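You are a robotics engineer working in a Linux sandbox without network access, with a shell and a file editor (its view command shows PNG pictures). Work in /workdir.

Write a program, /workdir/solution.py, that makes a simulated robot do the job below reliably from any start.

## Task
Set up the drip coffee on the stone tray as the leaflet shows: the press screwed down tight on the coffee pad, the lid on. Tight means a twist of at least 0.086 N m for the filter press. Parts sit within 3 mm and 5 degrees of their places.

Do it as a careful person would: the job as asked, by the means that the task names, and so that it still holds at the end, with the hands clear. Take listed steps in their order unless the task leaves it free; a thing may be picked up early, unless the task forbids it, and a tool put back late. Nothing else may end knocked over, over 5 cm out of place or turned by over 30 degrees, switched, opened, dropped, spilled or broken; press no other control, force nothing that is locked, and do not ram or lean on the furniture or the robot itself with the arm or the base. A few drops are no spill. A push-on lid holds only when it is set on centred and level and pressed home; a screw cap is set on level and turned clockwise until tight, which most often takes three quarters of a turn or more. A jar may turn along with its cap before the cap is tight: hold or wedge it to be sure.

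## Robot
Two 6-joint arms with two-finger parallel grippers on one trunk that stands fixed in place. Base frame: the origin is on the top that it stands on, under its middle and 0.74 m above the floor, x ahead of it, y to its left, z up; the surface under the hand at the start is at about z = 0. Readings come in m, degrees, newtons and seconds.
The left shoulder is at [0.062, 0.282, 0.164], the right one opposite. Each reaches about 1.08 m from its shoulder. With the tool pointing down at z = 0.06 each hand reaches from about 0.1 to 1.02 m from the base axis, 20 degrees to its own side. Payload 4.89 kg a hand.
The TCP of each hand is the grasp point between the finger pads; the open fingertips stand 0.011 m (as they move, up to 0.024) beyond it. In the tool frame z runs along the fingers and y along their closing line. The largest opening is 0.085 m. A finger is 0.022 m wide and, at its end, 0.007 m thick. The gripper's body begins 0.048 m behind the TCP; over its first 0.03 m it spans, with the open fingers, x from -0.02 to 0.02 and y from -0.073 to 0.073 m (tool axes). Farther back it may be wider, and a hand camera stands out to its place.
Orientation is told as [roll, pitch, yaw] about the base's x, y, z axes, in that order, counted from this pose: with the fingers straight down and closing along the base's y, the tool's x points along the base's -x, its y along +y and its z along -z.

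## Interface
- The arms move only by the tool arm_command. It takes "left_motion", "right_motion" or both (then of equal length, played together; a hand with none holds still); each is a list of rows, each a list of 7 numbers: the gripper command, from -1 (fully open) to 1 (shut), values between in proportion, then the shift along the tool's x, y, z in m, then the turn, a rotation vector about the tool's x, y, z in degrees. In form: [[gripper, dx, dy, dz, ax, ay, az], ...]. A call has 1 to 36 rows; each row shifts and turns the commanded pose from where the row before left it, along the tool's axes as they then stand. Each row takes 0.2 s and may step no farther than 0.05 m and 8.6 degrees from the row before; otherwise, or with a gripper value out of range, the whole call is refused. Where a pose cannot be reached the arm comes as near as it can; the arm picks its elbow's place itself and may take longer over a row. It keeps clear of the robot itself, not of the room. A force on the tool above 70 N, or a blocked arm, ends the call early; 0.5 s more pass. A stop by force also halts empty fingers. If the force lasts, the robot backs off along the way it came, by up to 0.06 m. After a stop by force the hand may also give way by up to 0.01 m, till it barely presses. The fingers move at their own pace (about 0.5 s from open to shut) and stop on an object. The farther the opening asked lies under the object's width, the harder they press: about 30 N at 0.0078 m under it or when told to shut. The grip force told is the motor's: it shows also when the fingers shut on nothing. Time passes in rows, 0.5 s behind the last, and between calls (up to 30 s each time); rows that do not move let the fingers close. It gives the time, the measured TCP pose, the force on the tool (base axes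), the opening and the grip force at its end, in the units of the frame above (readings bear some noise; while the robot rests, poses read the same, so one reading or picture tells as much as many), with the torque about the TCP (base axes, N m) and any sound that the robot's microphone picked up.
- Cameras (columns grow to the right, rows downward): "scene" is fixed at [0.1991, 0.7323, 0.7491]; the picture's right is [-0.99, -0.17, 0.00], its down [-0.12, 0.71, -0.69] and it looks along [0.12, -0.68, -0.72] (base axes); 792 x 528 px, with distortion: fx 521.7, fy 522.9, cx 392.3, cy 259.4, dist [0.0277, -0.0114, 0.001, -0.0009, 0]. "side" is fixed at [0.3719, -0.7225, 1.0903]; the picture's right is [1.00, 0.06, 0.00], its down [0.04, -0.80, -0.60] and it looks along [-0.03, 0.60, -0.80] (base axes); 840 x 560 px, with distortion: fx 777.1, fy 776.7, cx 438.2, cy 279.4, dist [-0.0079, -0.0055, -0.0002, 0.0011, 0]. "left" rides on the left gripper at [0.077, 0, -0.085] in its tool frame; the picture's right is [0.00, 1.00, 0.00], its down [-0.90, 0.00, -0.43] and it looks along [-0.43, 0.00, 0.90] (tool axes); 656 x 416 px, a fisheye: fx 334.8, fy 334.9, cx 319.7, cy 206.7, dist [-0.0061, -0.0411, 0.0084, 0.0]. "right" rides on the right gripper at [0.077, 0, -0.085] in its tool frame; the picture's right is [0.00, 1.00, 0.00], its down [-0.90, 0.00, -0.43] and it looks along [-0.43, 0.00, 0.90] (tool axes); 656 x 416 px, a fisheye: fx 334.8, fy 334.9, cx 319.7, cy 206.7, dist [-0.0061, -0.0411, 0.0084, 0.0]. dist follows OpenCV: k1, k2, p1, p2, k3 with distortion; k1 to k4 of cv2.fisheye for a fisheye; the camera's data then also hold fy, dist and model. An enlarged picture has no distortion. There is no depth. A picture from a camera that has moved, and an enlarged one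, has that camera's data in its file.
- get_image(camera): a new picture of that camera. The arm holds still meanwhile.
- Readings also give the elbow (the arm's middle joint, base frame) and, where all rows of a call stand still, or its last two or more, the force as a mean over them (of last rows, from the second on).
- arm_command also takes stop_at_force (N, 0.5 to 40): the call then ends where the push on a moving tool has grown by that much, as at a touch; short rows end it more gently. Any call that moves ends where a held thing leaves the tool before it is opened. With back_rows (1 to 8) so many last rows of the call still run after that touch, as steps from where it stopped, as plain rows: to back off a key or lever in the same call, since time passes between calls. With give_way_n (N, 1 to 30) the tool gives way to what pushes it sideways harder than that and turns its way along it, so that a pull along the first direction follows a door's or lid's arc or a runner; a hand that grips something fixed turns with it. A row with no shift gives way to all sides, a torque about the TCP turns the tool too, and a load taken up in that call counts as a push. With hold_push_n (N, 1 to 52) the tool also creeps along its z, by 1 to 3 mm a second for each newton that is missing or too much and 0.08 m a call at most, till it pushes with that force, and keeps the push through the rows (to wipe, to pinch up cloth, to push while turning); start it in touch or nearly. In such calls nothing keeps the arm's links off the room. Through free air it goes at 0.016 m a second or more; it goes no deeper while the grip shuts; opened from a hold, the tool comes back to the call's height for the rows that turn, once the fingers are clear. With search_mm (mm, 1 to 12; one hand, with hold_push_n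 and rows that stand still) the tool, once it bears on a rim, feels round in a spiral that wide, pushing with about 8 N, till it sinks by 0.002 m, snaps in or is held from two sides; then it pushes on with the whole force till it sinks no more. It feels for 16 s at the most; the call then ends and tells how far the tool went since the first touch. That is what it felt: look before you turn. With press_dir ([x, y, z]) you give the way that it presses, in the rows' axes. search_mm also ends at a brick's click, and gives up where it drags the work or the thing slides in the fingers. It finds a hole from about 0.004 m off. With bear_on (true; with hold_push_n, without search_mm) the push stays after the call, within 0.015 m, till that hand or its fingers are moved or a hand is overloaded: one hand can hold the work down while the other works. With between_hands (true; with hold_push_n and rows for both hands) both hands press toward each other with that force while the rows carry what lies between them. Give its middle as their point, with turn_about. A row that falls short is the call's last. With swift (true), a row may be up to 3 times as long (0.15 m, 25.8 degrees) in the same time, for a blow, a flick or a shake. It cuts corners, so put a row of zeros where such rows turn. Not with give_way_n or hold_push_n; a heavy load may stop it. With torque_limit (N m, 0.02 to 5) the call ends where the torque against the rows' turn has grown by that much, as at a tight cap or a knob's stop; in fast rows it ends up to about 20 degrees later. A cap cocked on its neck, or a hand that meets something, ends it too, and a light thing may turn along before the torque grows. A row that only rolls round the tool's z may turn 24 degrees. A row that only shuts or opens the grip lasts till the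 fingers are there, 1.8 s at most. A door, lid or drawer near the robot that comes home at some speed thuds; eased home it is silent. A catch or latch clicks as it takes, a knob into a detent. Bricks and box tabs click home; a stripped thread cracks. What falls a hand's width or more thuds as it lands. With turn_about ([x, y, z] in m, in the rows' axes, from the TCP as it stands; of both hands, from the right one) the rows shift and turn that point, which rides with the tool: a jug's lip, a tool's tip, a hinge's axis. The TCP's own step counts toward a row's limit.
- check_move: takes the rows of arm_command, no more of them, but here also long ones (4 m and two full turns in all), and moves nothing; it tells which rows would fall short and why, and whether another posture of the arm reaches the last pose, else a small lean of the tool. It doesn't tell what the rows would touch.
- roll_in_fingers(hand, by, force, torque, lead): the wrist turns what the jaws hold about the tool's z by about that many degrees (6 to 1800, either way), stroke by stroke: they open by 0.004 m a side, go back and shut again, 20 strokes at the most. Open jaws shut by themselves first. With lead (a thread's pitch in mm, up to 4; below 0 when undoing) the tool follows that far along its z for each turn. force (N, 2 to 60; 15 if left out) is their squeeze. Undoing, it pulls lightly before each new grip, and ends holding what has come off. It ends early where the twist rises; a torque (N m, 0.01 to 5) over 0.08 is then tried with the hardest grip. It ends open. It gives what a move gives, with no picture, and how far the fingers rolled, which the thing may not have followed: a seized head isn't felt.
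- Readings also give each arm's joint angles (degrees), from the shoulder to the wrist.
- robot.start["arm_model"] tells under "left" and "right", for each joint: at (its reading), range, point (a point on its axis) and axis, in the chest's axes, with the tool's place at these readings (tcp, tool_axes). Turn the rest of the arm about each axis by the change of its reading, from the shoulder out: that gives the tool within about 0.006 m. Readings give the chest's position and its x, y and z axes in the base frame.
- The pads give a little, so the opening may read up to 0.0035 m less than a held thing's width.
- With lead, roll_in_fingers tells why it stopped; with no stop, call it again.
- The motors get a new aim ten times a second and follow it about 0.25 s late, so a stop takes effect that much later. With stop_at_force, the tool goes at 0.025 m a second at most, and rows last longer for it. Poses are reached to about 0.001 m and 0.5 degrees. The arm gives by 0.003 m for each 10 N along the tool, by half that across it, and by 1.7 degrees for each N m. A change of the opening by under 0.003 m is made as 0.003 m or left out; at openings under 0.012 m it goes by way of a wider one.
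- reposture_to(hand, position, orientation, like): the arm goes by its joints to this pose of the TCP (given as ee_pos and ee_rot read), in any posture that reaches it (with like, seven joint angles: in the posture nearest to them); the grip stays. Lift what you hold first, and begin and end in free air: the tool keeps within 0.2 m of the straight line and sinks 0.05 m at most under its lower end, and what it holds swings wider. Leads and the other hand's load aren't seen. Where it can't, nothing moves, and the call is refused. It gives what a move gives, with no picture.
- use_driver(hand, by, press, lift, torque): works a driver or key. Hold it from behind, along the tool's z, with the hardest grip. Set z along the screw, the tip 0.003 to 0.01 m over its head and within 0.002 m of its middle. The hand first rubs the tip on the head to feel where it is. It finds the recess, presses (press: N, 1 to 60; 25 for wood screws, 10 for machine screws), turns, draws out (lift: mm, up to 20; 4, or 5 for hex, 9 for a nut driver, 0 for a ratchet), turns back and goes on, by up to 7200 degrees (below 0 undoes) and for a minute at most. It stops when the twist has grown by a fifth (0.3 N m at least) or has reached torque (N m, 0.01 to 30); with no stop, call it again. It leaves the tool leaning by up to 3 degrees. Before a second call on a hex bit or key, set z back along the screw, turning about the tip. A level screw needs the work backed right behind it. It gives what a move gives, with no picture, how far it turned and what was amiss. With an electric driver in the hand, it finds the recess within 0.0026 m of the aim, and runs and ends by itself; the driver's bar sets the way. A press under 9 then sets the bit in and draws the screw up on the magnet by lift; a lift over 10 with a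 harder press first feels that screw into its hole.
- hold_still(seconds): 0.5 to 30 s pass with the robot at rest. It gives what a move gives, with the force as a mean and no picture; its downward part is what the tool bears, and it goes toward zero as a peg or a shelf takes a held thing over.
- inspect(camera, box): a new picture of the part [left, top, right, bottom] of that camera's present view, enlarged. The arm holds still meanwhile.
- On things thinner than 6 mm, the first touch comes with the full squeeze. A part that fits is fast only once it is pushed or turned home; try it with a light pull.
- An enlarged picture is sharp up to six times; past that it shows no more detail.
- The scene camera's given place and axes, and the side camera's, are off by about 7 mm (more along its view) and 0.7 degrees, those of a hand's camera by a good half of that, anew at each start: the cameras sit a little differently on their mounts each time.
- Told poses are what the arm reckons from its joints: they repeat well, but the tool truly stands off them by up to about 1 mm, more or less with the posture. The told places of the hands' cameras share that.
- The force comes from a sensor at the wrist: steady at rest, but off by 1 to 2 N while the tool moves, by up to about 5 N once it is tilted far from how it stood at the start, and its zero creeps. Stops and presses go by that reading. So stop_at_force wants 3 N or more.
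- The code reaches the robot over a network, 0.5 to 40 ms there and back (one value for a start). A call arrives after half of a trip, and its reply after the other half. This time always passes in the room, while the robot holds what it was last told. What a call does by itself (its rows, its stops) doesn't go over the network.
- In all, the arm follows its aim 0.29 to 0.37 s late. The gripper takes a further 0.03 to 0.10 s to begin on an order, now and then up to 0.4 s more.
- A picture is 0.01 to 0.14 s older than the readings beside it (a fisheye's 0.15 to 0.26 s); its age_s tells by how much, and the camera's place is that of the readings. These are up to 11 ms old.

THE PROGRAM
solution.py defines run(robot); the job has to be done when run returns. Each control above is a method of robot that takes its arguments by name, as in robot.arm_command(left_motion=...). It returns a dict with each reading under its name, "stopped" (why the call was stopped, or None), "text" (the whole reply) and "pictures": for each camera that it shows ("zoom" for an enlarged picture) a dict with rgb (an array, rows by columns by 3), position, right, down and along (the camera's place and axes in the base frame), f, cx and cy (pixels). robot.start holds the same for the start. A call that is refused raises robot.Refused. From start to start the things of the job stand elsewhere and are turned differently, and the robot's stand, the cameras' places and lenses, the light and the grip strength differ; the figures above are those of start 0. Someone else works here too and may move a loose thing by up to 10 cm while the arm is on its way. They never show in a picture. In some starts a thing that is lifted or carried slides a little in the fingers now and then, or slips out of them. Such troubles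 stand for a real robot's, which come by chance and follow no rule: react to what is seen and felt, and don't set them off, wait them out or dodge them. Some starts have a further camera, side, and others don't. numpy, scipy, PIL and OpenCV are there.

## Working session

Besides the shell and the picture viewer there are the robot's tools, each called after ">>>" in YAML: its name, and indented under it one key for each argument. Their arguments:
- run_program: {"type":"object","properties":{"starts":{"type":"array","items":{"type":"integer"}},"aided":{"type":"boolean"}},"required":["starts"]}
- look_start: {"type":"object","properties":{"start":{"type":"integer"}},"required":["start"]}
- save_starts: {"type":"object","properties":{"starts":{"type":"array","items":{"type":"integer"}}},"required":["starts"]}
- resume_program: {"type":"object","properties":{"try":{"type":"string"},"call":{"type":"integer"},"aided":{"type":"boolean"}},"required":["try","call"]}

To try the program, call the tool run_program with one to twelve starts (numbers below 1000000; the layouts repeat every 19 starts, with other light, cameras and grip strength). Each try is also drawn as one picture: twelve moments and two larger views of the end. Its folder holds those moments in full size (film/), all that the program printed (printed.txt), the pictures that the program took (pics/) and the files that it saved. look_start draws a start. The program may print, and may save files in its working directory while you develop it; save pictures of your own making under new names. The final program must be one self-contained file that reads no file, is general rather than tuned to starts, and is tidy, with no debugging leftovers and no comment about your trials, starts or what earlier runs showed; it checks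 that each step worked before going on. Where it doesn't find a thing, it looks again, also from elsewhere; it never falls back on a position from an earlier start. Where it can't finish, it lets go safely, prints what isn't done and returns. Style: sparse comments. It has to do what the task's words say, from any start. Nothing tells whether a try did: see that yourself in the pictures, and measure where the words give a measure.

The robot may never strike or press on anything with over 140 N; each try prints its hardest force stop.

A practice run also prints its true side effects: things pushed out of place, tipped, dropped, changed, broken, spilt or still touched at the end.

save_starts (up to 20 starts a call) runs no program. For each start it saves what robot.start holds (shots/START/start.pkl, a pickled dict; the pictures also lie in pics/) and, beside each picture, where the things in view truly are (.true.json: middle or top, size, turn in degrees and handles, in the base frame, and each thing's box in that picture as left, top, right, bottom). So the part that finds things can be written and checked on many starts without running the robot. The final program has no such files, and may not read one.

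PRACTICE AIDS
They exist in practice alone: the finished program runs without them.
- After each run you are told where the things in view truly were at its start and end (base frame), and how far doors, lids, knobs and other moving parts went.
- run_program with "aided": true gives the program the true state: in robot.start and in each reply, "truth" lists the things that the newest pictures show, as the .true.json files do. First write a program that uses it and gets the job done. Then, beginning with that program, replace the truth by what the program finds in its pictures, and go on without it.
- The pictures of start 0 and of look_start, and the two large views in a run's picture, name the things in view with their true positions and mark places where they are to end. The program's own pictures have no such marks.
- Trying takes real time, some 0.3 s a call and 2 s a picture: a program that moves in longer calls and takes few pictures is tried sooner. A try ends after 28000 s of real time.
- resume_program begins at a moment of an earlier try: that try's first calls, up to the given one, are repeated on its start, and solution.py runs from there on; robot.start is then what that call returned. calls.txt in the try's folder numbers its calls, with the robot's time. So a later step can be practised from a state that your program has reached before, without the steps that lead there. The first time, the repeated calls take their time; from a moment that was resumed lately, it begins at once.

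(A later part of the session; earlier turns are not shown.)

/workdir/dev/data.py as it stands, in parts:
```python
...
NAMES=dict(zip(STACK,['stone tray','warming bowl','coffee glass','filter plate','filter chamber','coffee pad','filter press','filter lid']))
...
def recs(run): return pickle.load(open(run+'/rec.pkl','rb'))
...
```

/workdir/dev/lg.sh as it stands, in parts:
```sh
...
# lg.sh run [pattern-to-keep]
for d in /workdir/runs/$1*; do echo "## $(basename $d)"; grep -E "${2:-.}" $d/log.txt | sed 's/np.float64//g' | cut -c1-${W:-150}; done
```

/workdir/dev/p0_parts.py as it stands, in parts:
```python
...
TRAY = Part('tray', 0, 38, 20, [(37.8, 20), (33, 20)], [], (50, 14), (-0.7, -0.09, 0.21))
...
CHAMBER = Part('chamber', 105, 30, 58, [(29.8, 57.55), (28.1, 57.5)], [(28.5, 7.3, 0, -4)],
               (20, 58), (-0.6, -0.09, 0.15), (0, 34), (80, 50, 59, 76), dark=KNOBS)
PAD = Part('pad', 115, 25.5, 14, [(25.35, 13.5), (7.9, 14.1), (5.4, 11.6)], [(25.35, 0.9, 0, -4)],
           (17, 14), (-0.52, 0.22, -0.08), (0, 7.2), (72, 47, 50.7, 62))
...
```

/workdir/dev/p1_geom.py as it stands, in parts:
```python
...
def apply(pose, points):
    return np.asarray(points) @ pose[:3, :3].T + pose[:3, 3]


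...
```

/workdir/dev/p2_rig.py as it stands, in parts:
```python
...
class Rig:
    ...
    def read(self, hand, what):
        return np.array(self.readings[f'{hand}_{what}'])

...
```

>>> run_program:
  starts: [300,301,302,303,304,305,306,307,308,309]

```text
start 300: the program ran to its end; ended at 647 s after 439 calls; force stops 0; side effects: none; picture: runs/032_start300/film.png
truly, at the start (base frame, m): stone tray middle [0.365, 0.006, 0.01], turned -173.0 degrees; warming bowl middle [0.356, 0.24, 0.025], turned -82.0 degrees; coffee glass middle [0.325, -0.198, 0.043], turned 42.0 degrees; filter plate middle [0.138, 0.248, 0.009], turned -25.0 degrees; filter chamber middle [0.163, -0.134, 0.029], turned 99.0 degrees; coffee pad middle [0.267, 0.133, 0.007], turned -1.0 degrees; filter lid middle [0.485, -0.241, 0.019], turned -96.0 degrees; filter press middle [0.139, 0.008, 0.023], turned 164.0 degrees; leaflet middle [0.634, 0.04, 0.133], turned -87.0 degrees
truly, at the end (base frame, m): stone tray middle [0.365, 0.006, 0.01], turned -173.0 degrees; warming bowl middle [0.366, 0.006, 0.039], turned -98.0 degrees; coffee glass middle [0.366, 0.007, 0.068], turned 67.0 degrees; filter plate middle [0.366, 0.006, 0.112], turned -60.0 degrees; filter chamber middle [0.366, 0.006, 0.134], turned -174.0 degrees; coffee pad middle [0.366, 0.006, 0.122], turned -20.0 degrees; filter lid middle [0.366, 0.005, 0.175], turned -88.0 degrees; filter press middle [0.366, 0.006, 0.152], turned 145.0 degrees
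the glass is not between the fingers
the drip coffee is set up

start 301: the program ran to its end; ended at 597 s after 407 calls; force stops 0; side effects: none; picture: runs/032_start301/film.png
truly, at the start (base frame, m): stone tray middle [0.355, -0.123, 0.01], turned -11.0 degrees; warming bowl middle [0.138, 0.233, 0.025], turned 10.0 degrees; coffee glass middle [0.114, -0.119, 0.043], turned -60.0 degrees; filter plate middle [0.164, 0.038, 0.009], turned 104.0 degrees; filter chamber middle [0.208, -0.325, 0.029], turned 73.0 degrees; coffee pad middle [0.422, -0.268, 0.007], turned 116.0 degrees; filter lid middle [0.419, -0.398, 0.019], turned 176.0 degrees; filter press middle [0.298, -0.382, 0.023], turned 66.0 degrees; leaflet middle [0.619, -0.17, 0.133], turned -92.0 degrees
truly, at the end (base frame, m): stone tray middle [0.355, -0.123, 0.01], turned -11.0 degrees; warming bowl middle [0.354, -0.123, 0.039], turned 0.0 degrees; coffee glass middle [0.354, -0.123, 0.068], turned -31.0 degrees; filter plate middle [0.354, -0.124, 0.112], turned 114.0 degrees; filter chamber middle [0.355, -0.124, 0.134], turned 169.0 degrees; coffee pad middle [0.356, -0.124, 0.122], turned 124.0 degrees; filter lid middle [0.355, -0.124, 0.175], turned -135.0 degrees; filter press middle [0.355, -0.124, 0.152], turned 86.0 degrees
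the drip coffee is set up

start 302: the program ran to its end; ended at 620 s after 426 calls; force stops 0; side effects: none; picture: runs/032_start302/film.png
truly, at the start (base frame, m): stone tray middle [0.328, 0.123, 0.01], turned -89.0 degrees; warming bowl middle [0.332, 0.363, 0.025], turned 87.0 degrees; coffee glass middle [0.153, 0.183, 0.043], turned -157.0 degrees; filter plate middle [0.246, 0.542, 0.009], turned 46.0 degrees; filter chamber middle [0.356, -0.132, 0.029], turned 146.0 degrees; coffee pad middle [0.173, 0.345, 0.007], turned -156.0 degrees; filter lid middle [0.246, -0.11, 0.019], turned -90.0 degrees; filter press middle [0.472, 0.153, 0.023], turned -28.0 degrees; leaflet middle [0.637, 0.185, 0.133], turned -94.0 degrees
truly, at the end (base frame, m): stone tray middle [0.328, 0.123, 0.01], turned -89.0 degrees; warming bowl middle [0.328, 0.123, 0.039], turned 59.0 degrees; coffee glass middle [0.327, 0.123, 0.068], turned -145.0 degrees; filter plate middle [0.328, 0.123, 0.112], turned -40.0 degrees; filter chamber middle [0.327, 0.123, 0.134], turned 92.0 degrees; coffee pad middle [0.326, 0.123, 0.122], turned -161.0 degrees; filter lid middle [0.327, 0.124, 0.175], turned -78.0 degrees; filter press middle [0.327, 0.123, 0.152], turned -29.0 degrees
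the drip coffee is set up

start 303: the program ran to its end; ended at 648 s after 456 calls; force stops 0; side effects: none; picture: runs/032_start303/film.png
truly, at the start (base frame, m): stone tray middle [0.341, 0.186, 0.01], turned -90.0 degrees; warming bowl middle [0.176, 0.251, 0.025], turned 146.0 degrees; coffee glass middle [0.401, -0.097, 0.043], turned -17.0 degrees; filter plate middle [0.372, 0.502, 0.009], turned 72.0 degrees; filter chamber middle [0.15, 0.084, 0.029], turned -32.0 degrees; coffee pad middle [0.462, 0.21, 0.007], turned 162.0 degrees; filter lid middle [0.29, -0.128, 0.019], turned -115.0 degrees; filter press middle [0.3, -0.028, 0.023], turned 35.0 degrees; leaflet middle [0.639, 0.224, 0.133], turned -93.0 degrees
truly, at the end (base frame, m): stone tray middle [0.341, 0.186, 0.01], turned -90.0 degrees; warming bowl middle [0.34, 0.186, 0.039], turned 154.0 degrees; coffee glass middle [0.34, 0.186, 0.068], turned 13.0 degrees; filter plate middle [0.34, 0.187, 0.112], turned 3.0 degrees; filter chamber middle [0.34, 0.186, 0.134], turned -90.0 degrees; coffee pad middle [0.338, 0.186, 0.122], turned 146.0 degrees; filter lid middle [0.34, 0.187, 0.175], turned -86.0 degrees; filter press middle [0.34, 0.186, 0.152], turned 68.0 degrees
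the fingers met something on their way to the chamber
the drip coffee is set up

start 304: the program ran to its end; ended at 568 s after 405 calls; force stops 0; side effects: none; picture: runs/032_start304/film.png
truly, at the start (base frame, m): stone tray middle [0.213, 0.08, 0.01], turned 52.0 degrees; warming bowl middle [0.424, 0.288, 0.025], turned 91.0 degrees; coffee glass middle [0.403, 0.163, 0.043], turned 165.0 degrees; filter plate middle [0.258, 0.375, 0.009], turned -59.0 degrees; filter chamber middle [0.391, -0.226, 0.029], turned 102.0 degrees; coffee pad middle [0.216, 0.248, 0.007], turned 104.0 degrees; filter lid middle [0.445, -0.023, 0.019], turned 79.0 degrees; filter press middle [0.294, -0.122, 0.023], turned -50.0 degrees; leaflet middle [0.634, 0.166, 0.133], turned -94.0 degrees
truly, at the end (base frame, m): stone tray middle [0.213, 0.08, 0.01], turned 52.0 degrees; warming bowl middle [0.212, 0.08, 0.039], turned 45.0 degrees; coffee glass middle [0.212, 0.08, 0.068], turned 137.0 degrees; filter plate middle [0.214, 0.08, 0.112], turned -69.0 degrees; filter chamber middle [0.214, 0.08, 0.134], turned -128.0 degrees; coffee pad middle [0.213, 0.081, 0.122], turned 91.0 degrees; filter lid middle [0.214, 0.08, 0.175], turned 111.0 degrees; filter press middle [0.214, 0.08, 0.152], turned -31.0 degrees
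the drip coffee is set up

start 305: the program ran to its end; ended at 605 s after 433 calls; force stops 0; side effects: none; picture: runs/032_start305/film.png
truly, at the start (base frame, m): stone tray middle [0.285, 0.03, 0.01], turned -90.0 degrees; warming bowl middle [0.332, 0.283, 0.025], turned 47.0 degrees; coffee glass middle [0.328, -0.161, 0.043], turned -36.0 degrees; filter plate middle [0.056, 0.171, 0.009], turned 104.0 degrees; filter chamber middle [0.232, -0.304, 0.029], turned -9.0 degrees; coffee pad middle [0.172, 0.186, 0.007], turned 52.0 degrees; filter lid middle [0.14, 0.029, 0.019], turned -135.0 degrees; filter press middle [0.405, 0.013, 0.023], turned 90.0 degrees; leaflet middle [0.589, 0.066, 0.133], turned -88.0 degrees
truly, at the end (base frame, m): stone tray middle [0.285, 0.03, 0.01], turned -90.0 degrees; warming bowl middle [0.285, 0.03, 0.039], turned 14.0 degrees; coffee glass middle [0.285, 0.03, 0.068], turned -25.0 degrees; filter plate middle [0.285, 0.031, 0.112], turned 117.0 degrees; filter chamber middle [0.285, 0.03, 0.134], turned 89.0 degrees; coffee pad middle [0.284, 0.03, 0.122], turned 51.0 degrees; filter lid middle [0.284, 0.029, 0.175], turned -131.0 degrees; filter press middle [0.285, 0.03, 0.152], turned 105.0 degrees
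the drip coffee is set up

start 306: the program ran to its end; ended at 679 s after 467 calls; force stops 0; side effects: none; picture: runs/032_start306/film.png
truly, at the start (base frame, m): stone tray middle [0.247, 0.211, 0.01], turned 104.0 degrees; warming bowl middle [0.423, 0.323, 0.025], turned -97.0 degrees; coffee glass middle [0.273, -0.034, 0.043], turned -45.0 degrees; filter plate middle [0.234, 0.415, 0.009], turned 167.0 degrees; filter chamber middle [0.4, -0.206, 0.029], turned 104.0 degrees; coffee pad middle [0.453, 0.197, 0.007], turned -114.0 degrees; filter lid middle [0.444, 0.102, 0.019], turned 157.0 degrees; filter press middle [0.367, -0.112, 0.023], turned -172.0 degrees; leaflet middle [0.624, 0.13, 0.133], turned -90.0 degrees
truly, at the end (base frame, m): stone tray middle [0.247, 0.211, 0.01], turned 104.0 degrees; warming bowl middle [0.247, 0.211, 0.039], turned 86.0 degrees; coffee glass middle [0.247, 0.211, 0.068], turned -21.0 degrees; filter plate middle [0.247, 0.211, 0.112], turned 160.0 degrees; filter chamber middle [0.247, 0.211, 0.134], turned 103.0 degrees; coffee pad middle [0.248, 0.211, 0.122], turned -93.0 degrees; filter lid middle [0.248, 0.212, 0.175], turned 156.0 degrees; filter press middle [0.247, 0.211, 0.152], turned -143.0 degrees
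the bowl is not between the fingers
the part slipped out of the right hand
the drip coffee is set up

start 307: the program ran to its end; ended at 670 s after 456 calls; force stops 0; side effects: none; picture: runs/032_start307/film.png
truly, at the start (base frame, m): stone tray middle [0.335, 0.016, 0.01], turned -78.0 degrees; warming bowl middle [0.354, 0.246, 0.025], turned -109.0 degrees; coffee glass middle [0.143, -0.063, 0.043], turned -176.0 degrees; filter plate middle [0.441, 0.407, 0.009], turned -102.0 degrees; filter chamber middle [0.268, -0.229, 0.029], turned -110.0 degrees; coffee pad middle [0.481, -0.066, 0.007], turned -73.0 degrees; filter lid middle [0.466, -0.147, 0.019], turned 83.0 degrees; filter press middle [0.193, 0.058, 0.023], turned 46.0 degrees; leaflet middle [0.635, 0.014, 0.133], turned -92.0 degrees
truly, at the end (base frame, m): stone tray middle [0.335, 0.016, 0.01], turned -78.0 degrees; warming bowl middle [0.335, 0.016, 0.039], turned -141.0 degrees; coffee glass middle [0.336, 0.016, 0.068], turned -155.0 degrees; filter plate middle [0.335, 0.015, 0.112], turned -163.0 degrees; filter chamber middle [0.335, 0.015, 0.134], turned -78.0 degrees; coffee pad middle [0.335, 0.015, 0.122], turned -78.0 degrees; filter lid middle [0.336, 0.014, 0.175], turned 85.0 degrees; filter press middle [0.335, 0.015, 0.152], turned 58.0 degrees
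the fingers met something on their way to the bowl
the drip coffee is set up

start 308: the program ran to its end; ended at 737 s after 487 calls; force stops 0; side effects: none; picture: runs/032_start308/film.png
truly, at the start (base frame, m): stone tray middle [0.216, 0.09, 0.01], turned 96.0 degrees; warming bowl middle [0.442, 0.228, 0.025], turned -80.0 degrees; coffee glass middle [0.25, -0.195, 0.043], turned -110.0 degrees; filter plate middle [0.289, 0.357, 0.009], turned -92.0 degrees; filter chamber middle [0.475, -0.357, 0.029], turned -6.0 degrees; coffee pad middle [0.379, -0.142, 0.007], turned -75.0 degrees; filter lid middle [0.174, -0.312, 0.019], turned 131.0 degrees; filter press middle [0.068, -0.121, 0.023], turned 147.0 degrees; leaflet middle [0.635, -0.019, 0.133], turned -85.0 degrees
truly, at the end (base frame, m): stone tray middle [0.216, 0.09, 0.01], turned 96.0 degrees; warming bowl middle [0.217, 0.09, 0.039], turned -124.0 degrees; coffee glass middle [0.217, 0.09, 0.068], turned -94.0 degrees; filter plate middle [0.217, 0.091, 0.112], turned -132.0 degrees; filter chamber middle [0.217, 0.09, 0.134], turned 97.0 degrees; coffee pad middle [0.217, 0.091, 0.122], turned -42.0 degrees; filter lid middle [0.217, 0.089, 0.175], turned 167.0 degrees; filter press middle [0.217, 0.09, 0.152], turned 136.0 degrees
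the drip coffee is set up

start 309: the program ran to its end; ended at 581 s after 404 calls; force stops 0; side effects: none; picture: runs/032_start309/film.png
truly, at the start (base frame, m): stone tray middle [0.079, 0.156, 0.01], turned -8.0 degrees; warming bowl middle [0.262, 0.298, 0.025], turned -100.0 degrees; coffee glass middle [0.104, -0.001, 0.043], turned 94.0 degrees; filter plate middle [0.264, 0.086, 0.009], turned 154.0 degrees; filter chamber middle [0.066, -0.138, 0.029], turned -20.0 degrees; coffee pad middle [0.369, -0.025, 0.007], turned 39.0 degrees; filter lid middle [0.223, -0.19, 0.019], turned 72.0 degrees; filter press middle [0.192, -0.031, 0.023], turned -75.0 degrees; leaflet middle [0.542, 0.111, 0.133], turned -93.0 degrees
truly, at the end (base frame, m): stone tray middle [0.079, 0.156, 0.01], turned -8.0 degrees; warming bowl middle [0.079, 0.157, 0.039], turned -149.0 degrees; coffee glass middle [0.078, 0.156, 0.068], turned 106.0 degrees; filter plate middle [0.079, 0.157, 0.112], turned 144.0 degrees; filter chamber middle [0.079, 0.157, 0.134], turned -8.0 degrees; coffee pad middle [0.079, 0.157, 0.122], turned 68.0 degrees; filter lid middle [0.079, 0.157, 0.175], turned 83.0 degrees; filter press middle [0.079, 0.157, 0.152], turned -49.0 degrees
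the drip coffee is set up
```

View /workdir/runs/032_start303/film.png

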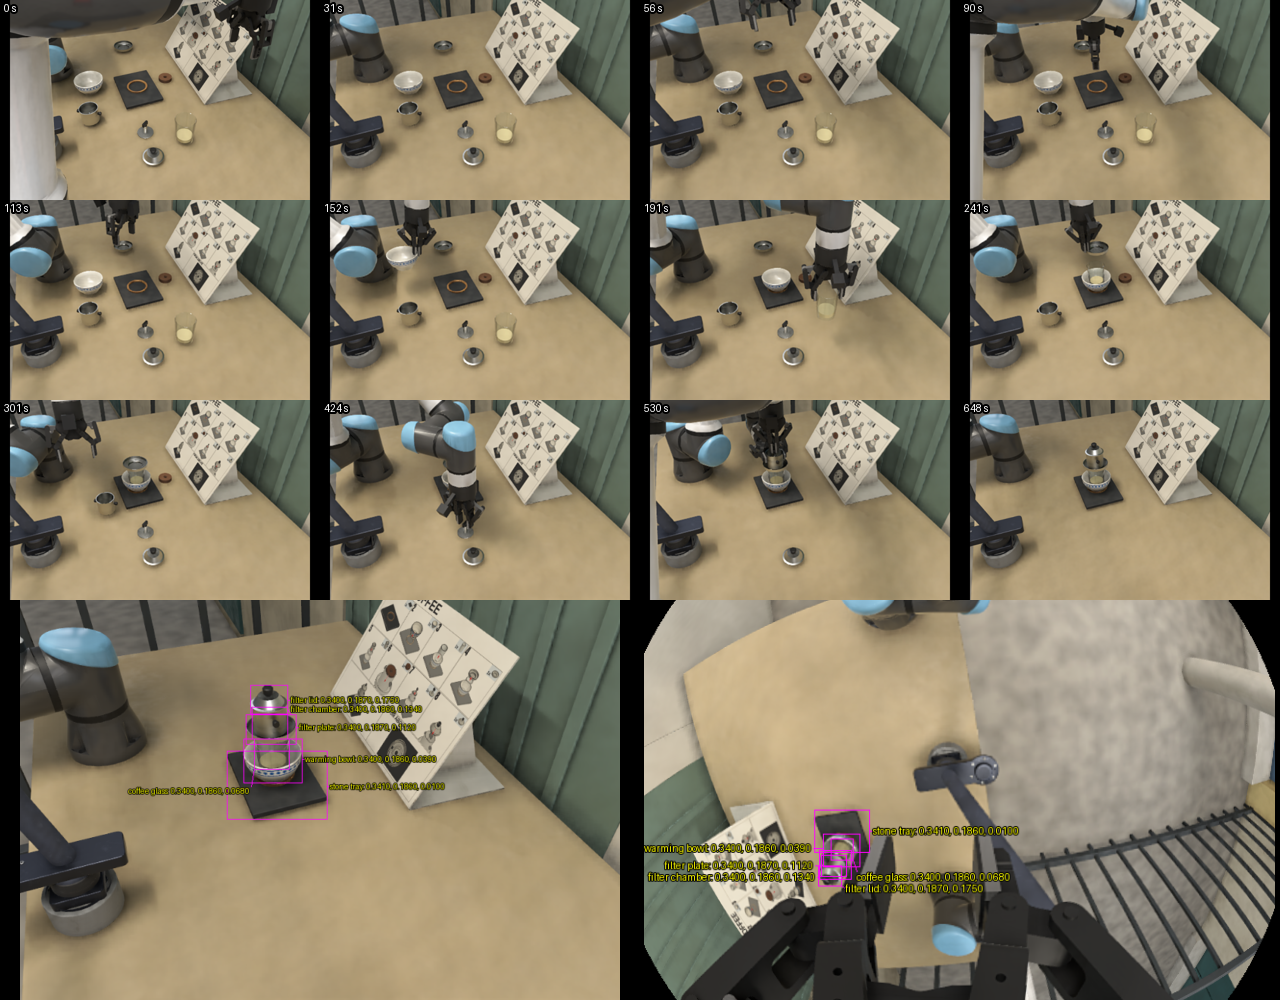

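```bash
cd /workdir; ls runs/032_start303 runs/032_start303/film; cat start0/pics/000_scene.json | head -c 1500; ls shots | head -3; ls shots/0 shots/0/pics; head -c 2500 shots/0/pics/*scene.true.json
```

```text
runs/032_start303:
calls.txt
film
film.png
pics
printed.txt
solution.py

runs/032_start303/film:
00_0s.png
01_31s.png
02_56s.png
03_90s.png
04_113s.png
05_152s.png
06_191s.png
07_241s.png
08_301s.png
09_424s.png
10_530s.png
11_648s.png
{"position": [0.1991, 0.7323, 0.7491], "right": [-0.9858, -0.168, 0.0], "down": [-0.1216, 0.7134, -0.6901], "along": [0.1159, -0.6803, -0.7237], "f": 521.7, "cx": 392.3, "cy": 259.4, "fy": 522.9, "dist": [0.0277, -0.0114, 0.001, -0.0009, 0], "model": "radial", "age_s": 0.125}0
1
10
shots/0:
pics
start.pkl

shots/0/pics:
000_left.json
000_left.png
000_left.true.json
000_right.json
000_right.png
000_right.true.json
000_scene.json
000_scene.png
000_scene.true.json
000_side.json
000_side.png
000_side.true.json
{"time_s": 0.0, "things": [{"name": "stone tray", "centre": [0.213, 0.08, 0.01], "size": [0.19, 0.136, 0.02], "yaw": 52.0, "tilt": 0, "foot_top_z": [0.0, 0.02], "box": [387, 240, 508, 335]}, {"name": "warming bowl", "centre": [0.424, 0.288, 0.025], "size": [0.104, 0.101, 0.05], "yaw": 91.0, "tilt": 0, "foot_top_z": [0.0, 0.05], "box": [272, 321, 338, 382]}, {"name": "coffee glass", "centre": [0.403, 0.163, 0.043], "size": [0.063, 0.063, 0.085], "yaw": 165.0, "tilt": 0, "foot_top_z": [0.0, 0.085], "box": [316, 263, 353, 317]}, {"name": "filter plate", "centre": [0.258, 0.375, 0.009], "size": [0.086, 0.086, 0.018], "yaw": -59.0, "tilt": 0, "foot_top_z": [0.0, 0.018], "box": [369, 398, 427, 455]}, {"name": "filter chamber", "centre": [0.391, -0.226, 0.029], "size": [0.08, 0.06, 0.058], "yaw": 102.0, "tilt": 0, "foot_top_z": [0.0,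 0.058], "box": [372, 175, 396, 184]}, {"name": "coffee pad", "centre": [0.216, 0.248, 0.007], "size": [0.051, 0.048, 0.014], "yaw": 104.0, "tilt": 0, "foot_top_z": [0.0, 0.014], "box": [420, 345, 451, 375]}, {"name": "filter lid", "centre": [0.445, -0.023, 0.019], "size": [0.062, 0.062, 0.037], "yaw": 79.0, "tilt": 0, "foot_top_z": [0.0, 0.037], "box": [325, 219, 356, 244]}, {"name": "filter press", "centre": [0.294, -0.122, 0.023], "size": [0.052, 0.049, 0.045], "yaw": -50.0, "tilt": 0, "foot_top_z": [0.0, 0.045], "box": [408, 193, 431, 220]}, {"name": "leaflet", "centre": [0.634, 0.166, 0.133], "size": [0.42, 0.193, 0.265], "yaw": -94.0, "tilt": 0, "foot_top_z": [0.0, 0.265], "box": [47, 184, 306, 404]}]}
```

```bash
cd /workdir; cat > dev/t_pad.py <<'E'
exec(open('/workdir/dev/data.py').read())
A=[]
for run in sorted(g for p in sys.argv[1:] for g in glob.glob(f'/workdir/runs/{p}*')):
    R=[r for r in recs(run) if 'truth' in r]
    if R[-1].get('part')!='lid': continue
    pad=[r for r in R if r.get('part')=='pad' and r['kind']=='look_down' and r['pose'] is not None][-1]
    i=[k for k,r in enumerate(R) if r is pad][0]
    held=[r for r in R[:i] if r.get('part')=='pad' and r['kind']=='check_load' and r['pose'] is not None][-1]
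    c=lambda r,p:np.array(r['truth'][NAMES[p]]['centre'][:2])*1000
    ch=[r for r in R[:i] if r.get('part')=='chamber' and r['pose'] is not None][-1]
    seen=(apply(pad['pose'],[0,0,0.014])-apply(ch['pose'],[0,0,0.0575]))[:2]*1000
    T=pad['view']['tool'][:2,:2]; H=held['view']['tool'][:2,:2]
    t0=c(pad,PAD)-c(pad,CHAMBER); t1=c(R[-1],PAD)-c(R[-1],CHAMBER); t2=c(R[-1],PAD)-c(R[-1],TRAY); t3=c(R[-1],CHAMBER)-c(R[-1],TRAY)
    A.append(np.r_[seen,t0,t1,t2,t3,t0@H,t1@H,seen@H])
    print(os.path.basename(run)[-3:],'seen',seen.round(1),'true0',t0,'end',t1,'vs tray',t2,'z0',pad['truth'][NAMES[PAD]]['centre'][2],'hand axes',(t0@H).round(1),(t1@H).round(1))
A=np.array(A); print('rms',np.sqrt((A**2).mean(0)).round(2)); print('mean',A.mean(0).round(2))
cc=lambda a,b:np.corrcoef(A[:,a:a+2].ravel(),A[:,b:b+2].ravel())[0,1]
print('corr seen-true0 %.2f seen-end %.2f true0-end %.2f'%(cc(0,2),cc(0,4),cc(2,4)))
E
python3 dev/t_pad.py 023 025 026 031 | tail -22
```

```text
200 seen [-0.9 -0.6] true0 [-1.  0.] end [-1.  0.] vs tray [-1.  0.] z0 0.123 hand axes [-0.4  0.9] [-0.4  0.9]
204 seen [-1.3  0.8] true0 [-1.  1.] end [-1.  1.] vs tray [1. 2.] z0 0.123 hand axes [-1.1  0.9] [-1.1  0.9]
206 seen [ 0.3 -0.6] true0 [1. 0.] end [ 1. -1.] vs tray [ 0. -2.] z0 0.123 hand axes [-0.8  0.6] [-1.4 -0.2]
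207 seen [-0.7  0.1] true0 [-1.  0.] end [0. 0.] vs tray [-1.  0.] z0 0.123 hand axes [-1.   0.2] [0. 0.]
208 seen [0.3 0.1] true0 [0. 0.] end [0. 0.] vs tray [0. 0.] z0 0.123 hand axes [0. 0.] [0. 0.]
209 seen [0.7 0.2] true0 [1. 0.] end [0. 1.] vs tray [0. 1.] z0 0.123 hand axes [-0.6 -0.8] [-0.8  0.6]Traceback (most recent call last):
  File "/workdir/dev/t_pad.py", line 10, in <module>
    ch=[r for r in R[:i] if r.get('part')=='chamber' and r['pose'] is not None][-1]
                                                         ~^^^^^^^^
KeyError: 'pose'
```

```bash
cd /workdir; sed -i "s/r\['pose'\] is not None/r.get('pose') is not None/g" dev/t_pad.py; python3 dev/t_pad.py 023 025 026 031 | cut -c1-75 | tail -42
```

```text
200 seen [-0.9 -0.6] true0 [-1.  0.] end [-1.  0.] vs tray [-1.  0.] z0 0.1
204 seen [-1.3  0.8] true0 [-1.  1.] end [-1.  1.] vs tray [1. 2.] z0 0.123
206 seen [ 0.3 -0.6] true0 [1. 0.] end [ 1. -1.] vs tray [ 0. -2.] z0 0.123
207 seen [-0.7  0.1] true0 [-1.  0.] end [0. 0.] vs tray [-1.  0.] z0 0.123
208 seen [0.3 0.1] true0 [0. 0.] end [0. 0.] vs tray [0. 0.] z0 0.123 hand 
209 seen [0.7 0.2] true0 [1. 0.] end [0. 1.] vs tray [0. 1.] z0 0.123 hand 
210 seen [0.7 0.3] true0 [0. 0.] end [0. 0.] vs tray [0. 1.] z0 0.123 hand 
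211 seen [0.6 0.9] true0 [0. 1.] end [0. 1.] vs tray [0. 1.] z0 0.123 hand 
212 seen [ 1.2 -0.5] true0 [1. 0.] end [-2.  0.] vs tray [-1.  0.] z0 0.123
213 seen [-0.6  0.5] true0 [0. 1.] end [0. 1.] vs tray [1. 0.] z0 0.123 han
214 seen [-0.4 -0.2] true0 [0. 0.] end [0. 0.] vs tray [-1.  1.] z0 0.123 h
215 seen [-0.4  0.7] true0 [0. 1.] end [0. 1.] vs tray [-1.  1.] z0 0.123 h
216 seen [ 0.4 -0.1] true0 [1. 0.] end [ 0. -1.] vs tray [ 1. -1.] z0 0.123
217 seen [ 1.5 -0.6] true0 [2. 0.] end [2. 0.] vs tray [1. 0.] z0 0.123 han
218 seen [0.2 0.3] true0 [0. 0.] end [0. 1.] vs tray [-1.  2.] z0 0.123 han
219 seen [-0.6 -1.4] true0 [ 1. -1.] end [ 1. -2.] vs tray [ 0. -1.] z0 0.1
220 seen [ 0.7 -0.5] true0 [0. 0.] end [0. 0.] vs tray [0. 0.] z0 0.123 han
221 seen [ 0.4 -0.2] true0 [1. 1.] end [1. 0.] vs tray [0. 0.] z0 0.123 han
222 seen [-0.5  0.5] true0 [0. 1.] end [0. 0.] vs tray [1. 1.] z0 0.123 han
223 seen [-0.  -0.1] true0 [-1.  0.] end [0. 0.] vs tray [ 0. -1.] z0 0.123
224 seen [ 1.3 -0.9] true0 [ 1. -1.] end [ 1. -1.] vs tray [1. 0.] z0 0.123
225 seen [-0.  -0.4] true0 [0. 0.] end [0. 0.] vs tray [0. 0.] z0 0.123 han
226 seen [-0.3 -0.2] true0 [-1.  0.] end [-1.  0.] vs tray [0. 1.] z0 0.123
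227 seen [0.3 0. ] true0 [0. 0.] end [-1. -1.] vs tray [-2. -1.] z0 0.123 h
228 seen [-0.4  0.5] true0 [0. 0.] end [0. 0.] vs tray [-1.  0.] z0 0.123 h
229 seen [0.3 0.5] true0 [0. 1.] end [2. 1.] vs tray [1. 1.] z0 0.123 hand 
230 seen [-0.1 -1.1] true0 [ 0. -1.] end [ 0. -1.] vs tray [-1. -2.] z0 0.1
231 seen [0.6 0.6] true0 [0. 0.] end [0. 0.] vs tray [0. 1.] z0 0.123 hand 
232 seen [0.3 0.5] true0 [0. 0.] end [0. 1.] vs tray [1. 1.] z0 0.123 hand 
233 seen [-0.4 -0.3] true0 [0. 0.] end [0. 0.] vs tray [-1.  0.] z0 0.123 h
245 seen [-2.2 -0.9] true0 [-2.  0.] end [-1.  0.] vs tray [-1.  0.] z0 0.1
248 seen [0.3 0.5] true0 [0. 0.] end [1. 1.] vs tray [0. 0.] z0 0.123 hand 
250 seen [0.  0.3] true0 [0. 0.] end [0. 0.] vs tray [1. 0.] z0 0.123 hand 
251 seen [0.2 1.4] true0 [0. 1.] end [0. 1.] vs tray [0. 2.] z0 0.123 hand 
252 seen [0.8 0.6] true0 [1. 0.] end [1. 1.] vs tray [0. 2.] z0 0.123 hand 
254 seen [-0.2  0.6] true0 [0. 1.] end [0. 1.] vs tray [0. 0.] z0 0.123 han
262 seen [0.2 0.4] true0 [0. 1.] end [0. 1.] vs tray [0. 1.] z0 0.123 hand 
263 seen [ 0.3 -0.1] true0 [0. 0.] end [1. 0.] vs tray [1. 0.] z0 0.123 han
rms [0.71 0.6  0.74 0.58 0.79 0.76 0.79 1.01 0.83 0.67 0.72 0.61 0.87 0.66 
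mean [ 0.07  0.04  0.08  0.18  0.11  0.16 -0.05  0.29 -0.16  0.13 -0.46  0.
corr seen-true0 0.73 seen-end 0.55 true0-end 0.59
```

```bash
cd /workdir; for d in runs/026* runs/031*; do grep '   rest' $d/log.txt | tail -1 | sed 's/np.float64//g' | grep -oE '\(-?[0-9.]+,' | tr -d '(,' | tr '\n' '/'; echo -n ' '; done; echo; grep -l crack runs/0[23]*/log.txt; cmp solution.py dev/sol_v1.py && echo same
```

```text
-0.61/0.38/ 0.31/-0.18/ 0.27/-1.34/ 0.15/0.25/ -0.09/0.22/ -0.08/0.22/ -0.19/0.28/ -0.06/0.27/ 0.34/-0.41/ 0.26/-0.05/ 0.27/-0.36/ 0.27/-0.05/ -0.45/0.23/ 0.04/0.14/ 0.21/-0.53/ 0.5/-0.6/ 0.2/-0.16/ 0.22/-0.26/ 0.21/0.4/ -0.3/0.22/ 
same
```

>>> run_program:
  starts: [310,311,312,313,314,315,316,317,318,319]

```text
start 310: the program ran to its end; ended at 733 s after 486 calls; force stops 0; side effects: none; picture: runs/033_start310/film.png
truly, at the start (base frame, m): stone tray middle [0.391, 0.293, 0.01], turned -152.0 degrees; warming bowl middle [0.116, 0.201, 0.025], turned 47.0 degrees; coffee glass middle [0.448, -0.025, 0.043], turned -70.0 degrees; filter plate middle [0.425, 0.487, 0.009], turned -61.0 degrees; filter chamber middle [0.315, -0.239, 0.029], turned -94.0 degrees; coffee pad middle [0.221, 0.389, 0.007], turned 177.0 degrees; filter lid middle [0.335, 0.084, 0.019], turned -167.0 degrees; filter press middle [0.232, 0.127, 0.023], turned -5.0 degrees; leaflet middle [0.649, 0.105, 0.133], turned -89.0 degrees
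truly, at the end (base frame, m): stone tray middle [0.391, 0.293, 0.01], turned -152.0 degrees; warming bowl middle [0.391, 0.292, 0.039], turned 77.0 degrees; coffee glass middle [0.391, 0.292, 0.068], turned -42.0 degrees; filter plate middle [0.39, 0.292, 0.112], turned -94.0 degrees; filter chamber middle [0.39, 0.293, 0.134], turned 27.0 degrees; coffee pad middle [0.39, 0.294, 0.122], turned 166.0 degrees; filter lid middle [0.391, 0.293, 0.175], turned -138.0 degrees; filter press middle [0.39, 0.293, 0.152], turned -14.0 degrees
no hand can get at the press
no hand can get at the press
the drip coffee is set up

start 311: the program ran to its end; ended at 646 s after 457 calls; force stops 0; side effects: none; picture: runs/033_start311/film.png
truly, at the start (base frame, m): stone tray middle [0.263, 0.246, 0.01], turned 164.0 degrees; warming bowl middle [0.446, 0.411, 0.025], turned 180.0 degrees; coffee glass middle [0.214, -0.099, 0.043], turned 104.0 degrees; filter plate middle [0.246, 0.554, 0.009], turned -138.0 degrees; filter chamber middle [0.343, -0.145, 0.029], turned -143.0 degrees; coffee pad middle [0.289, 0.43, 0.007], turned 177.0 degrees; filter lid middle [0.526, -0.076, 0.019], turned 50.0 degrees; filter press middle [0.254, 0.081, 0.023], turned 155.0 degrees; leaflet middle [0.627, 0.271, 0.133], turned -91.0 degrees
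truly, at the end (base frame, m): stone tray middle [0.263, 0.246, 0.01], turned 164.0 degrees; warming bowl middle [0.263, 0.245, 0.039], turned 128.0 degrees; coffee glass middle [0.264, 0.244, 0.068], turned 145.0 degrees; filter plate middle [0.263, 0.246, 0.112], turned 143.0 degrees; filter chamber middle [0.263, 0.246, 0.134], turned 163.0 degrees; coffee pad middle [0.262, 0.247, 0.122], turned 177.0 degrees; filter lid middle [0.263, 0.245, 0.175], turned 73.0 degrees; filter press middle [0.263, 0.246, 0.152], turned 163.0 degrees
the part slipped out of the left hand
the drip coffee is set up

start 312: the program ran to its end; ended at 669 s after 459 calls; force stops 0; side effects: none; picture: runs/033_start312/film.png
truly, at the start (base frame, m): stone tray middle [0.35, 0.087, 0.01], turned -92.0 degrees; warming bowl middle [0.434, 0.3, 0.025], turned 163.0 degrees; coffee glass middle [0.38, -0.129, 0.043], turned -12.0 degrees; filter plate middle [0.207, 0.497, 0.009], turned -95.0 degrees; filter chamber middle [0.491, -0.197, 0.029], turned 96.0 degrees; coffee pad middle [0.137, 0.252, 0.007], turned 41.0 degrees; filter lid middle [0.218, -0.127, 0.019], turned -178.0 degrees; filter press middle [0.207, 0.094, 0.023], turned 101.0 degrees; leaflet middle [0.636, 0.122, 0.133], turned -87.0 degrees
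truly, at the end (base frame, m): stone tray middle [0.35, 0.087, 0.01], turned -92.0 degrees; warming bowl middle [0.349, 0.087, 0.039], turned 131.0 degrees; coffee glass middle [0.349, 0.086, 0.068], turned -3.0 degrees; filter plate middle [0.35, 0.087, 0.112], turned -111.0 degrees; filter chamber middle [0.35, 0.087, 0.134], turned 88.0 degrees; coffee pad middle [0.35, 0.087, 0.122], turned 10.0 degrees; filter lid middle [0.351, 0.088, 0.175], turned -154.0 degrees; filter press middle [0.35, 0.087, 0.152], turned 84.0 degrees
the lid is not between the fingers
the drip coffee is set up

start 313: the program ran to its end; ended at 628 s after 424 calls; force stops 0; side effects: none; picture: runs/033_start313/film.png
truly, at the start (base frame, m): stone tray middle [0.27, 0.117, 0.01], turned 163.0 degrees; warming bowl middle [0.305, 0.306, 0.025], turned 168.0 degrees; coffee glass middle [0.242, -0.176, 0.043], turned 53.0 degrees; filter plate middle [0.261, 0.436, 0.009], turned -167.0 degrees; filter chamber middle [0.095, -0.046, 0.029], turned 83.0 degrees; coffee pad middle [0.154, 0.272, 0.007], turned -71.0 degrees; filter lid middle [0.226, -0.033, 0.019], turned 89.0 degrees; filter press middle [0.087, -0.181, 0.023], turned -163.0 degrees; leaflet middle [0.536, 0.178, 0.133], turned -88.0 degrees
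truly, at the end (base frame, m): stone tray middle [0.27, 0.117, 0.01], turned 163.0 degrees; warming bowl middle [0.269, 0.117, 0.039], turned 151.0 degrees; coffee glass middle [0.27, 0.117, 0.068], turned 75.0 degrees; filter plate middle [0.269, 0.117, 0.112], turned 173.0 degrees; filter chamber middle [0.269, 0.116, 0.134], turned 162.0 degrees; coffee pad middle [0.269, 0.116, 0.122], turned -88.0 degrees; filter lid middle [0.27, 0.116, 0.175], turned 111.0 degrees; filter press middle [0.269, 0.116, 0.152], turned -121.0 degrees
the drip coffee is set up

start 314: the program ran to its end; ended at 632 s after 440 calls; force stops 0; side effects: none; picture: runs/033_start314/film.png
truly, at the start (base frame, m): stone tray middle [0.253, 0.189, 0.01], turned -166.0 degrees; warming bowl middle [0.366, 0.357, 0.025], turned -178.0 degrees; coffee glass middle [0.429, 0.184, 0.043], turned 52.0 degrees; filter plate middle [0.357, 0.496, 0.009], turned -65.0 degrees; filter chamber middle [0.309, -0.096, 0.029], turned -33.0 degrees; coffee pad middle [0.186, 0.364, 0.007], turned -59.0 degrees; filter lid middle [0.221, 0.009, 0.019], turned 91.0 degrees; filter press middle [0.454, 0.072, 0.023], turned -179.0 degrees; leaflet middle [0.641, 0.235, 0.133], turned -91.0 degrees
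truly, at the end (base frame, m): stone tray middle [0.253, 0.189, 0.01], turned -166.0 degrees; warming bowl middle [0.254, 0.188, 0.039], turned 159.0 degrees; coffee glass middle [0.254, 0.188, 0.068], turned 46.0 degrees; filter plate middle [0.253, 0.188, 0.112], turned -132.0 degrees; filter chamber middle [0.253, 0.188, 0.134], turned 15.0 degrees; coffee pad middle [0.253, 0.188, 0.122], turned -68.0 degrees; filter lid middle [0.254, 0.188, 0.175], turned 125.0 degrees; filter press middle [0.253, 0.188, 0.152], turned -168.0 degrees
the part slipped out of the right hand
the drip coffee is set up

start 315: the program ran to its end; ended at 659 s after 455 calls; force stops 0; side effects: none; picture: runs/033_start315/film.png
truly, at the start (base frame, m): stone tray middle [0.352, 0.162, 0.01], turned 89.0 degrees; warming bowl middle [0.347, 0.373, 0.025], turned 138.0 degrees; coffee glass middle [0.334, -0.151, 0.043], turned -169.0 degrees; filter plate middle [0.348, 0.529, 0.009], turned -169.0 degrees; filter chamber middle [0.281, -0.011, 0.029], turned -79.0 degrees; coffee pad middle [0.181, 0.153, 0.007], turned -126.0 degrees; filter lid middle [0.164, -0.153, 0.019], turned 58.0 degrees; filter press middle [0.115, 0.065, 0.023], turned 137.0 degrees; leaflet middle [0.612, 0.198, 0.133], turned -83.0 degrees
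truly, at the end (base frame, m): stone tray middle [0.352, 0.162, 0.01], turned 89.0 degrees; warming bowl middle [0.351, 0.161, 0.039], turned 105.0 degrees; coffee glass middle [0.352, 0.161, 0.068], turned -142.0 degrees; filter plate middle [0.352, 0.161, 0.112], turned 117.0 degrees; filter chamber middle [0.352, 0.162, 0.134], turned -91.0 degrees; coffee pad middle [0.352, 0.163, 0.122], turned -143.0 degrees; filter lid middle [0.353, 0.161, 0.175], turned 107.0 degrees; filter press middle [0.352, 0.162, 0.152], turned 126.0 degrees
the pad is not between the fingers
the drip coffee is set up

start 316: the program ran to its end; ended at 623 s after 415 calls; force stops 0; side effects: none; picture: runs/033_start316/film.png
truly, at the start (base frame, m): stone tray middle [0.364, 0.164, 0.01], turned -88.0 degrees; warming bowl middle [0.537, 0.36, 0.025], turned 167.0 degrees; coffee glass middle [0.36, -0.056, 0.043], turned -122.0 degrees; filter plate middle [0.159, 0.247, 0.009], turned -112.0 degrees; filter chamber middle [0.418, -0.27, 0.029], turned -4.0 degrees; coffee pad middle [0.378, 0.425, 0.007], turned 44.0 degrees; filter lid middle [0.19, 0.102, 0.019], turned 122.0 degrees; filter press middle [0.154, -0.171, 0.023], turned 128.0 degrees; leaflet middle [0.589, -0.009, 0.133], turned -86.0 degrees
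truly, at the end (base frame, m): stone tray middle [0.364, 0.164, 0.01], turned -88.0 degrees; warming bowl middle [0.364, 0.165, 0.039], turned 142.0 degrees; coffee glass middle [0.365, 0.165, 0.068], turned -84.0 degrees; filter plate middle [0.365, 0.166, 0.112], turned -136.0 degrees; filter chamber middle [0.365, 0.165, 0.134], turned 92.0 degrees; coffee pad middle [0.365, 0.164, 0.122], turned -6.0 degrees; filter lid middle [0.365, 0.164, 0.175], turned 155.0 degrees; filter press middle [0.365, 0.165, 0.152], turned 171.0 degrees
the drip coffee is set up

start 317: the program ran to its end; ended at 580 s after 407 calls; force stops 0; side effects: none; picture: runs/033_start317/film.png
truly, at the start (base frame, m): stone tray middle [0.359, 0.167, 0.01], turned 3.0 degrees; warming bowl middle [0.468, 0.486, 0.025], turned -62.0 degrees; coffee glass middle [0.488, 0.018, 0.043], turned 122.0 degrees; filter plate middle [0.29, 0.351, 0.009], turned -21.0 degrees; filter chamber middle [0.411, -0.156, 0.029], turned 85.0 degrees; coffee pad middle [0.113, 0.242, 0.007], turned 52.0 degrees; filter lid middle [0.38, -0.035, 0.019], turned 137.0 degrees; filter press middle [0.195, 0.155, 0.023], turned -34.0 degrees; leaflet middle [0.652, 0.107, 0.133], turned -90.0 degrees
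truly, at the end (base frame, m): stone tray middle [0.359, 0.167, 0.01], turned 3.0 degrees; warming bowl middle [0.359, 0.167, 0.039], turned -123.0 degrees; coffee glass middle [0.359, 0.166, 0.068], turned 125.0 degrees; filter plate middle [0.36, 0.167, 0.112], turned -58.0 degrees; filter chamber middle [0.36, 0.167, 0.134], turned 2.0 degrees; coffee pad middle [0.359, 0.167, 0.122], turned 32.0 degrees; filter lid middle [0.36, 0.166, 0.175], turned 160.0 degrees; filter press middle [0.36, 0.167, 0.152], turned -40.0 degrees
the drip coffee is set up

start 318: the program ran to its end; ended at 177 s after 111 calls; force stops 0; side effects: none; picture: runs/033_start318/film.png
truly, at the start (base frame, m): stone tray middle [0.381, 0.138, 0.01], turned -124.0 degrees; warming bowl middle [0.394, 0.359, 0.025], turned -59.0 degrees; coffee glass middle [0.331, -0.099, 0.043], turned -150.0 degrees; filter plate middle [0.193, 0.004, 0.009], turned -87.0 degrees; filter chamber middle [0.295, -0.255, 0.029], turned -61.0 degrees; coffee pad middle [0.198, 0.359, 0.007], turned -39.0 degrees; filter lid middle [0.057, -0.097, 0.019], turned -163.0 degrees; filter press middle [0.428, -0.087, 0.023], turned 151.0 degrees; leaflet middle [0.609, 0.124, 0.133], turned -90.0 degrees
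truly, at the end (base frame, m): stone tray middle [0.381, 0.138, 0.01], turned -124.0 degrees; warming bowl middle [0.394, 0.359, 0.025], turned -59.0 degrees; coffee glass middle [0.331, -0.099, 0.043], turned -150.0 degrees; filter plate middle [0.193, 0.004, 0.009], turned -87.0 degrees; filter chamber middle [0.295, -0.255, 0.029], turned -61.0 degrees; coffee pad middle [0.198, 0.359, 0.007], turned -39.0 degrees; filter lid middle [0.057, -0.097, 0.019], turned -163.0 degrees; filter press middle [0.428, -0.087, 0.023], turned 151.0 degrees
the tray or the leaflet was not found; not done: placing the bowl, placing the glass, placing the plate, placing the chamber, placing the pad, placing the press, placing the lid, screwing down the press

start 319: the program ran to its end; ended at 606 s after 421 calls; force stops 0; side effects: none; picture: runs/033_start319/film.png
truly, at the start (base frame, m): stone tray middle [0.365, 0.006, 0.01], turned -173.0 degrees; warming bowl middle [0.356, 0.24, 0.025], turned -82.0 degrees; coffee glass middle [0.325, -0.198, 0.043], turned 42.0 degrees; filter plate middle [0.138, 0.248, 0.009], turned -25.0 degrees; filter chamber middle [0.163, -0.134, 0.029], turned 99.0 degrees; coffee pad middle [0.267, 0.133, 0.007], turned -1.0 degrees; filter lid middle [0.485, -0.241, 0.019], turned -96.0 degrees; filter press middle [0.139, 0.008, 0.023], turned 164.0 degrees; leaflet middle [0.634, 0.04, 0.133], turned -87.0 degrees
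truly, at the end (base frame, m): stone tray middle [0.365, 0.006, 0.01], turned -173.0 degrees; warming bowl middle [0.366, 0.006, 0.039], turned -95.0 degrees; coffee glass middle [0.366, 0.006, 0.068], turned 49.0 degrees; filter plate middle [0.366, 0.005, 0.112], turned -57.0 degrees; filter chamber middle [0.366, 0.006, 0.134], turned -172.0 degrees; coffee pad middle [0.365, 0.005, 0.122], turned -19.0 degrees; filter lid middle [0.366, 0.005, 0.175], turned -87.0 degrees; filter press middle [0.366, 0.006, 0.152], turned 144.0 degrees
the drip coffee is set up
```

```bash
cd /workdir; ls; ls dev; ls runs/033_start318 runs/033_start318/pics; cat runs/033_start318/printed.txt; wc -l dev/p*.py solution.py
```

```text
dev
mont.py
pics
runs
shots
solution.py
start0
tools_show.py
v
aided_common.py
build.sh
collect_main.py
data.py
debug.py
drops.py
evalpress.py
kin.py
lg.sh
lib0.py
mkresume.py
offline.py
p0_parts.py
p1_geom.py
p2_rig.py
p3_vision.py
p4_job.py
refit.py
resume.py
show.py
sol_v1.py
spiral.py
stats.py
sub.py
t_edge.py
t_lean.py
t_lean2.py
t_lean3.py
t_lean4.py
t_pad.py
t_room.py
tip.py
tipfix.py
tipshots.py
runs/033_start318:
calls.txt
film
film.png
pics
printed.txt
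solution.py

runs/033_start318/pics:
000_left.json
000_left.png
000_right.json
000_right.png
000_scene.json
000_scene.png
000_side.json
000_side.png
009_left.json
009_left.png
014_left.json
014_left.png
019_left.json
019_left.png
024_left.json
024_left.png
031_right.json
031_right.png
036_right.json
036_right.png
040_right.json
040_right.png
045_right.json
045_right.png
050_right.json
050_right.png
055_right.json
055_right.png
060_right.json
060_right.png
064_right.json
064_right.png
071_left.json
071_left.png
076_left.json
076_left.png
081_left.json
081_left.png
086_left.json
086_left.png
091_left.json
091_left.png
096_left.json
096_left.png
100_left.json
100_left.png
105_left.json
105_left.png
112_right.json
112_right.png
116_right.json
116_right.png
121_right.json
121_right.png
125_right.json
125_right.png
the tray or the leaflet was not found; not done: placing the bowl, placing the glass, placing the plate, placing the chamber, placing the pad, placing the press, placing the lid, screwing down the press
    86 dev/p0_parts.py
   194 dev/p1_geom.py
   304 dev/p2_rig.py
   433 dev/p3_vision.py
   651 dev/p4_job.py
  1670 solution.py
  3338 total
```

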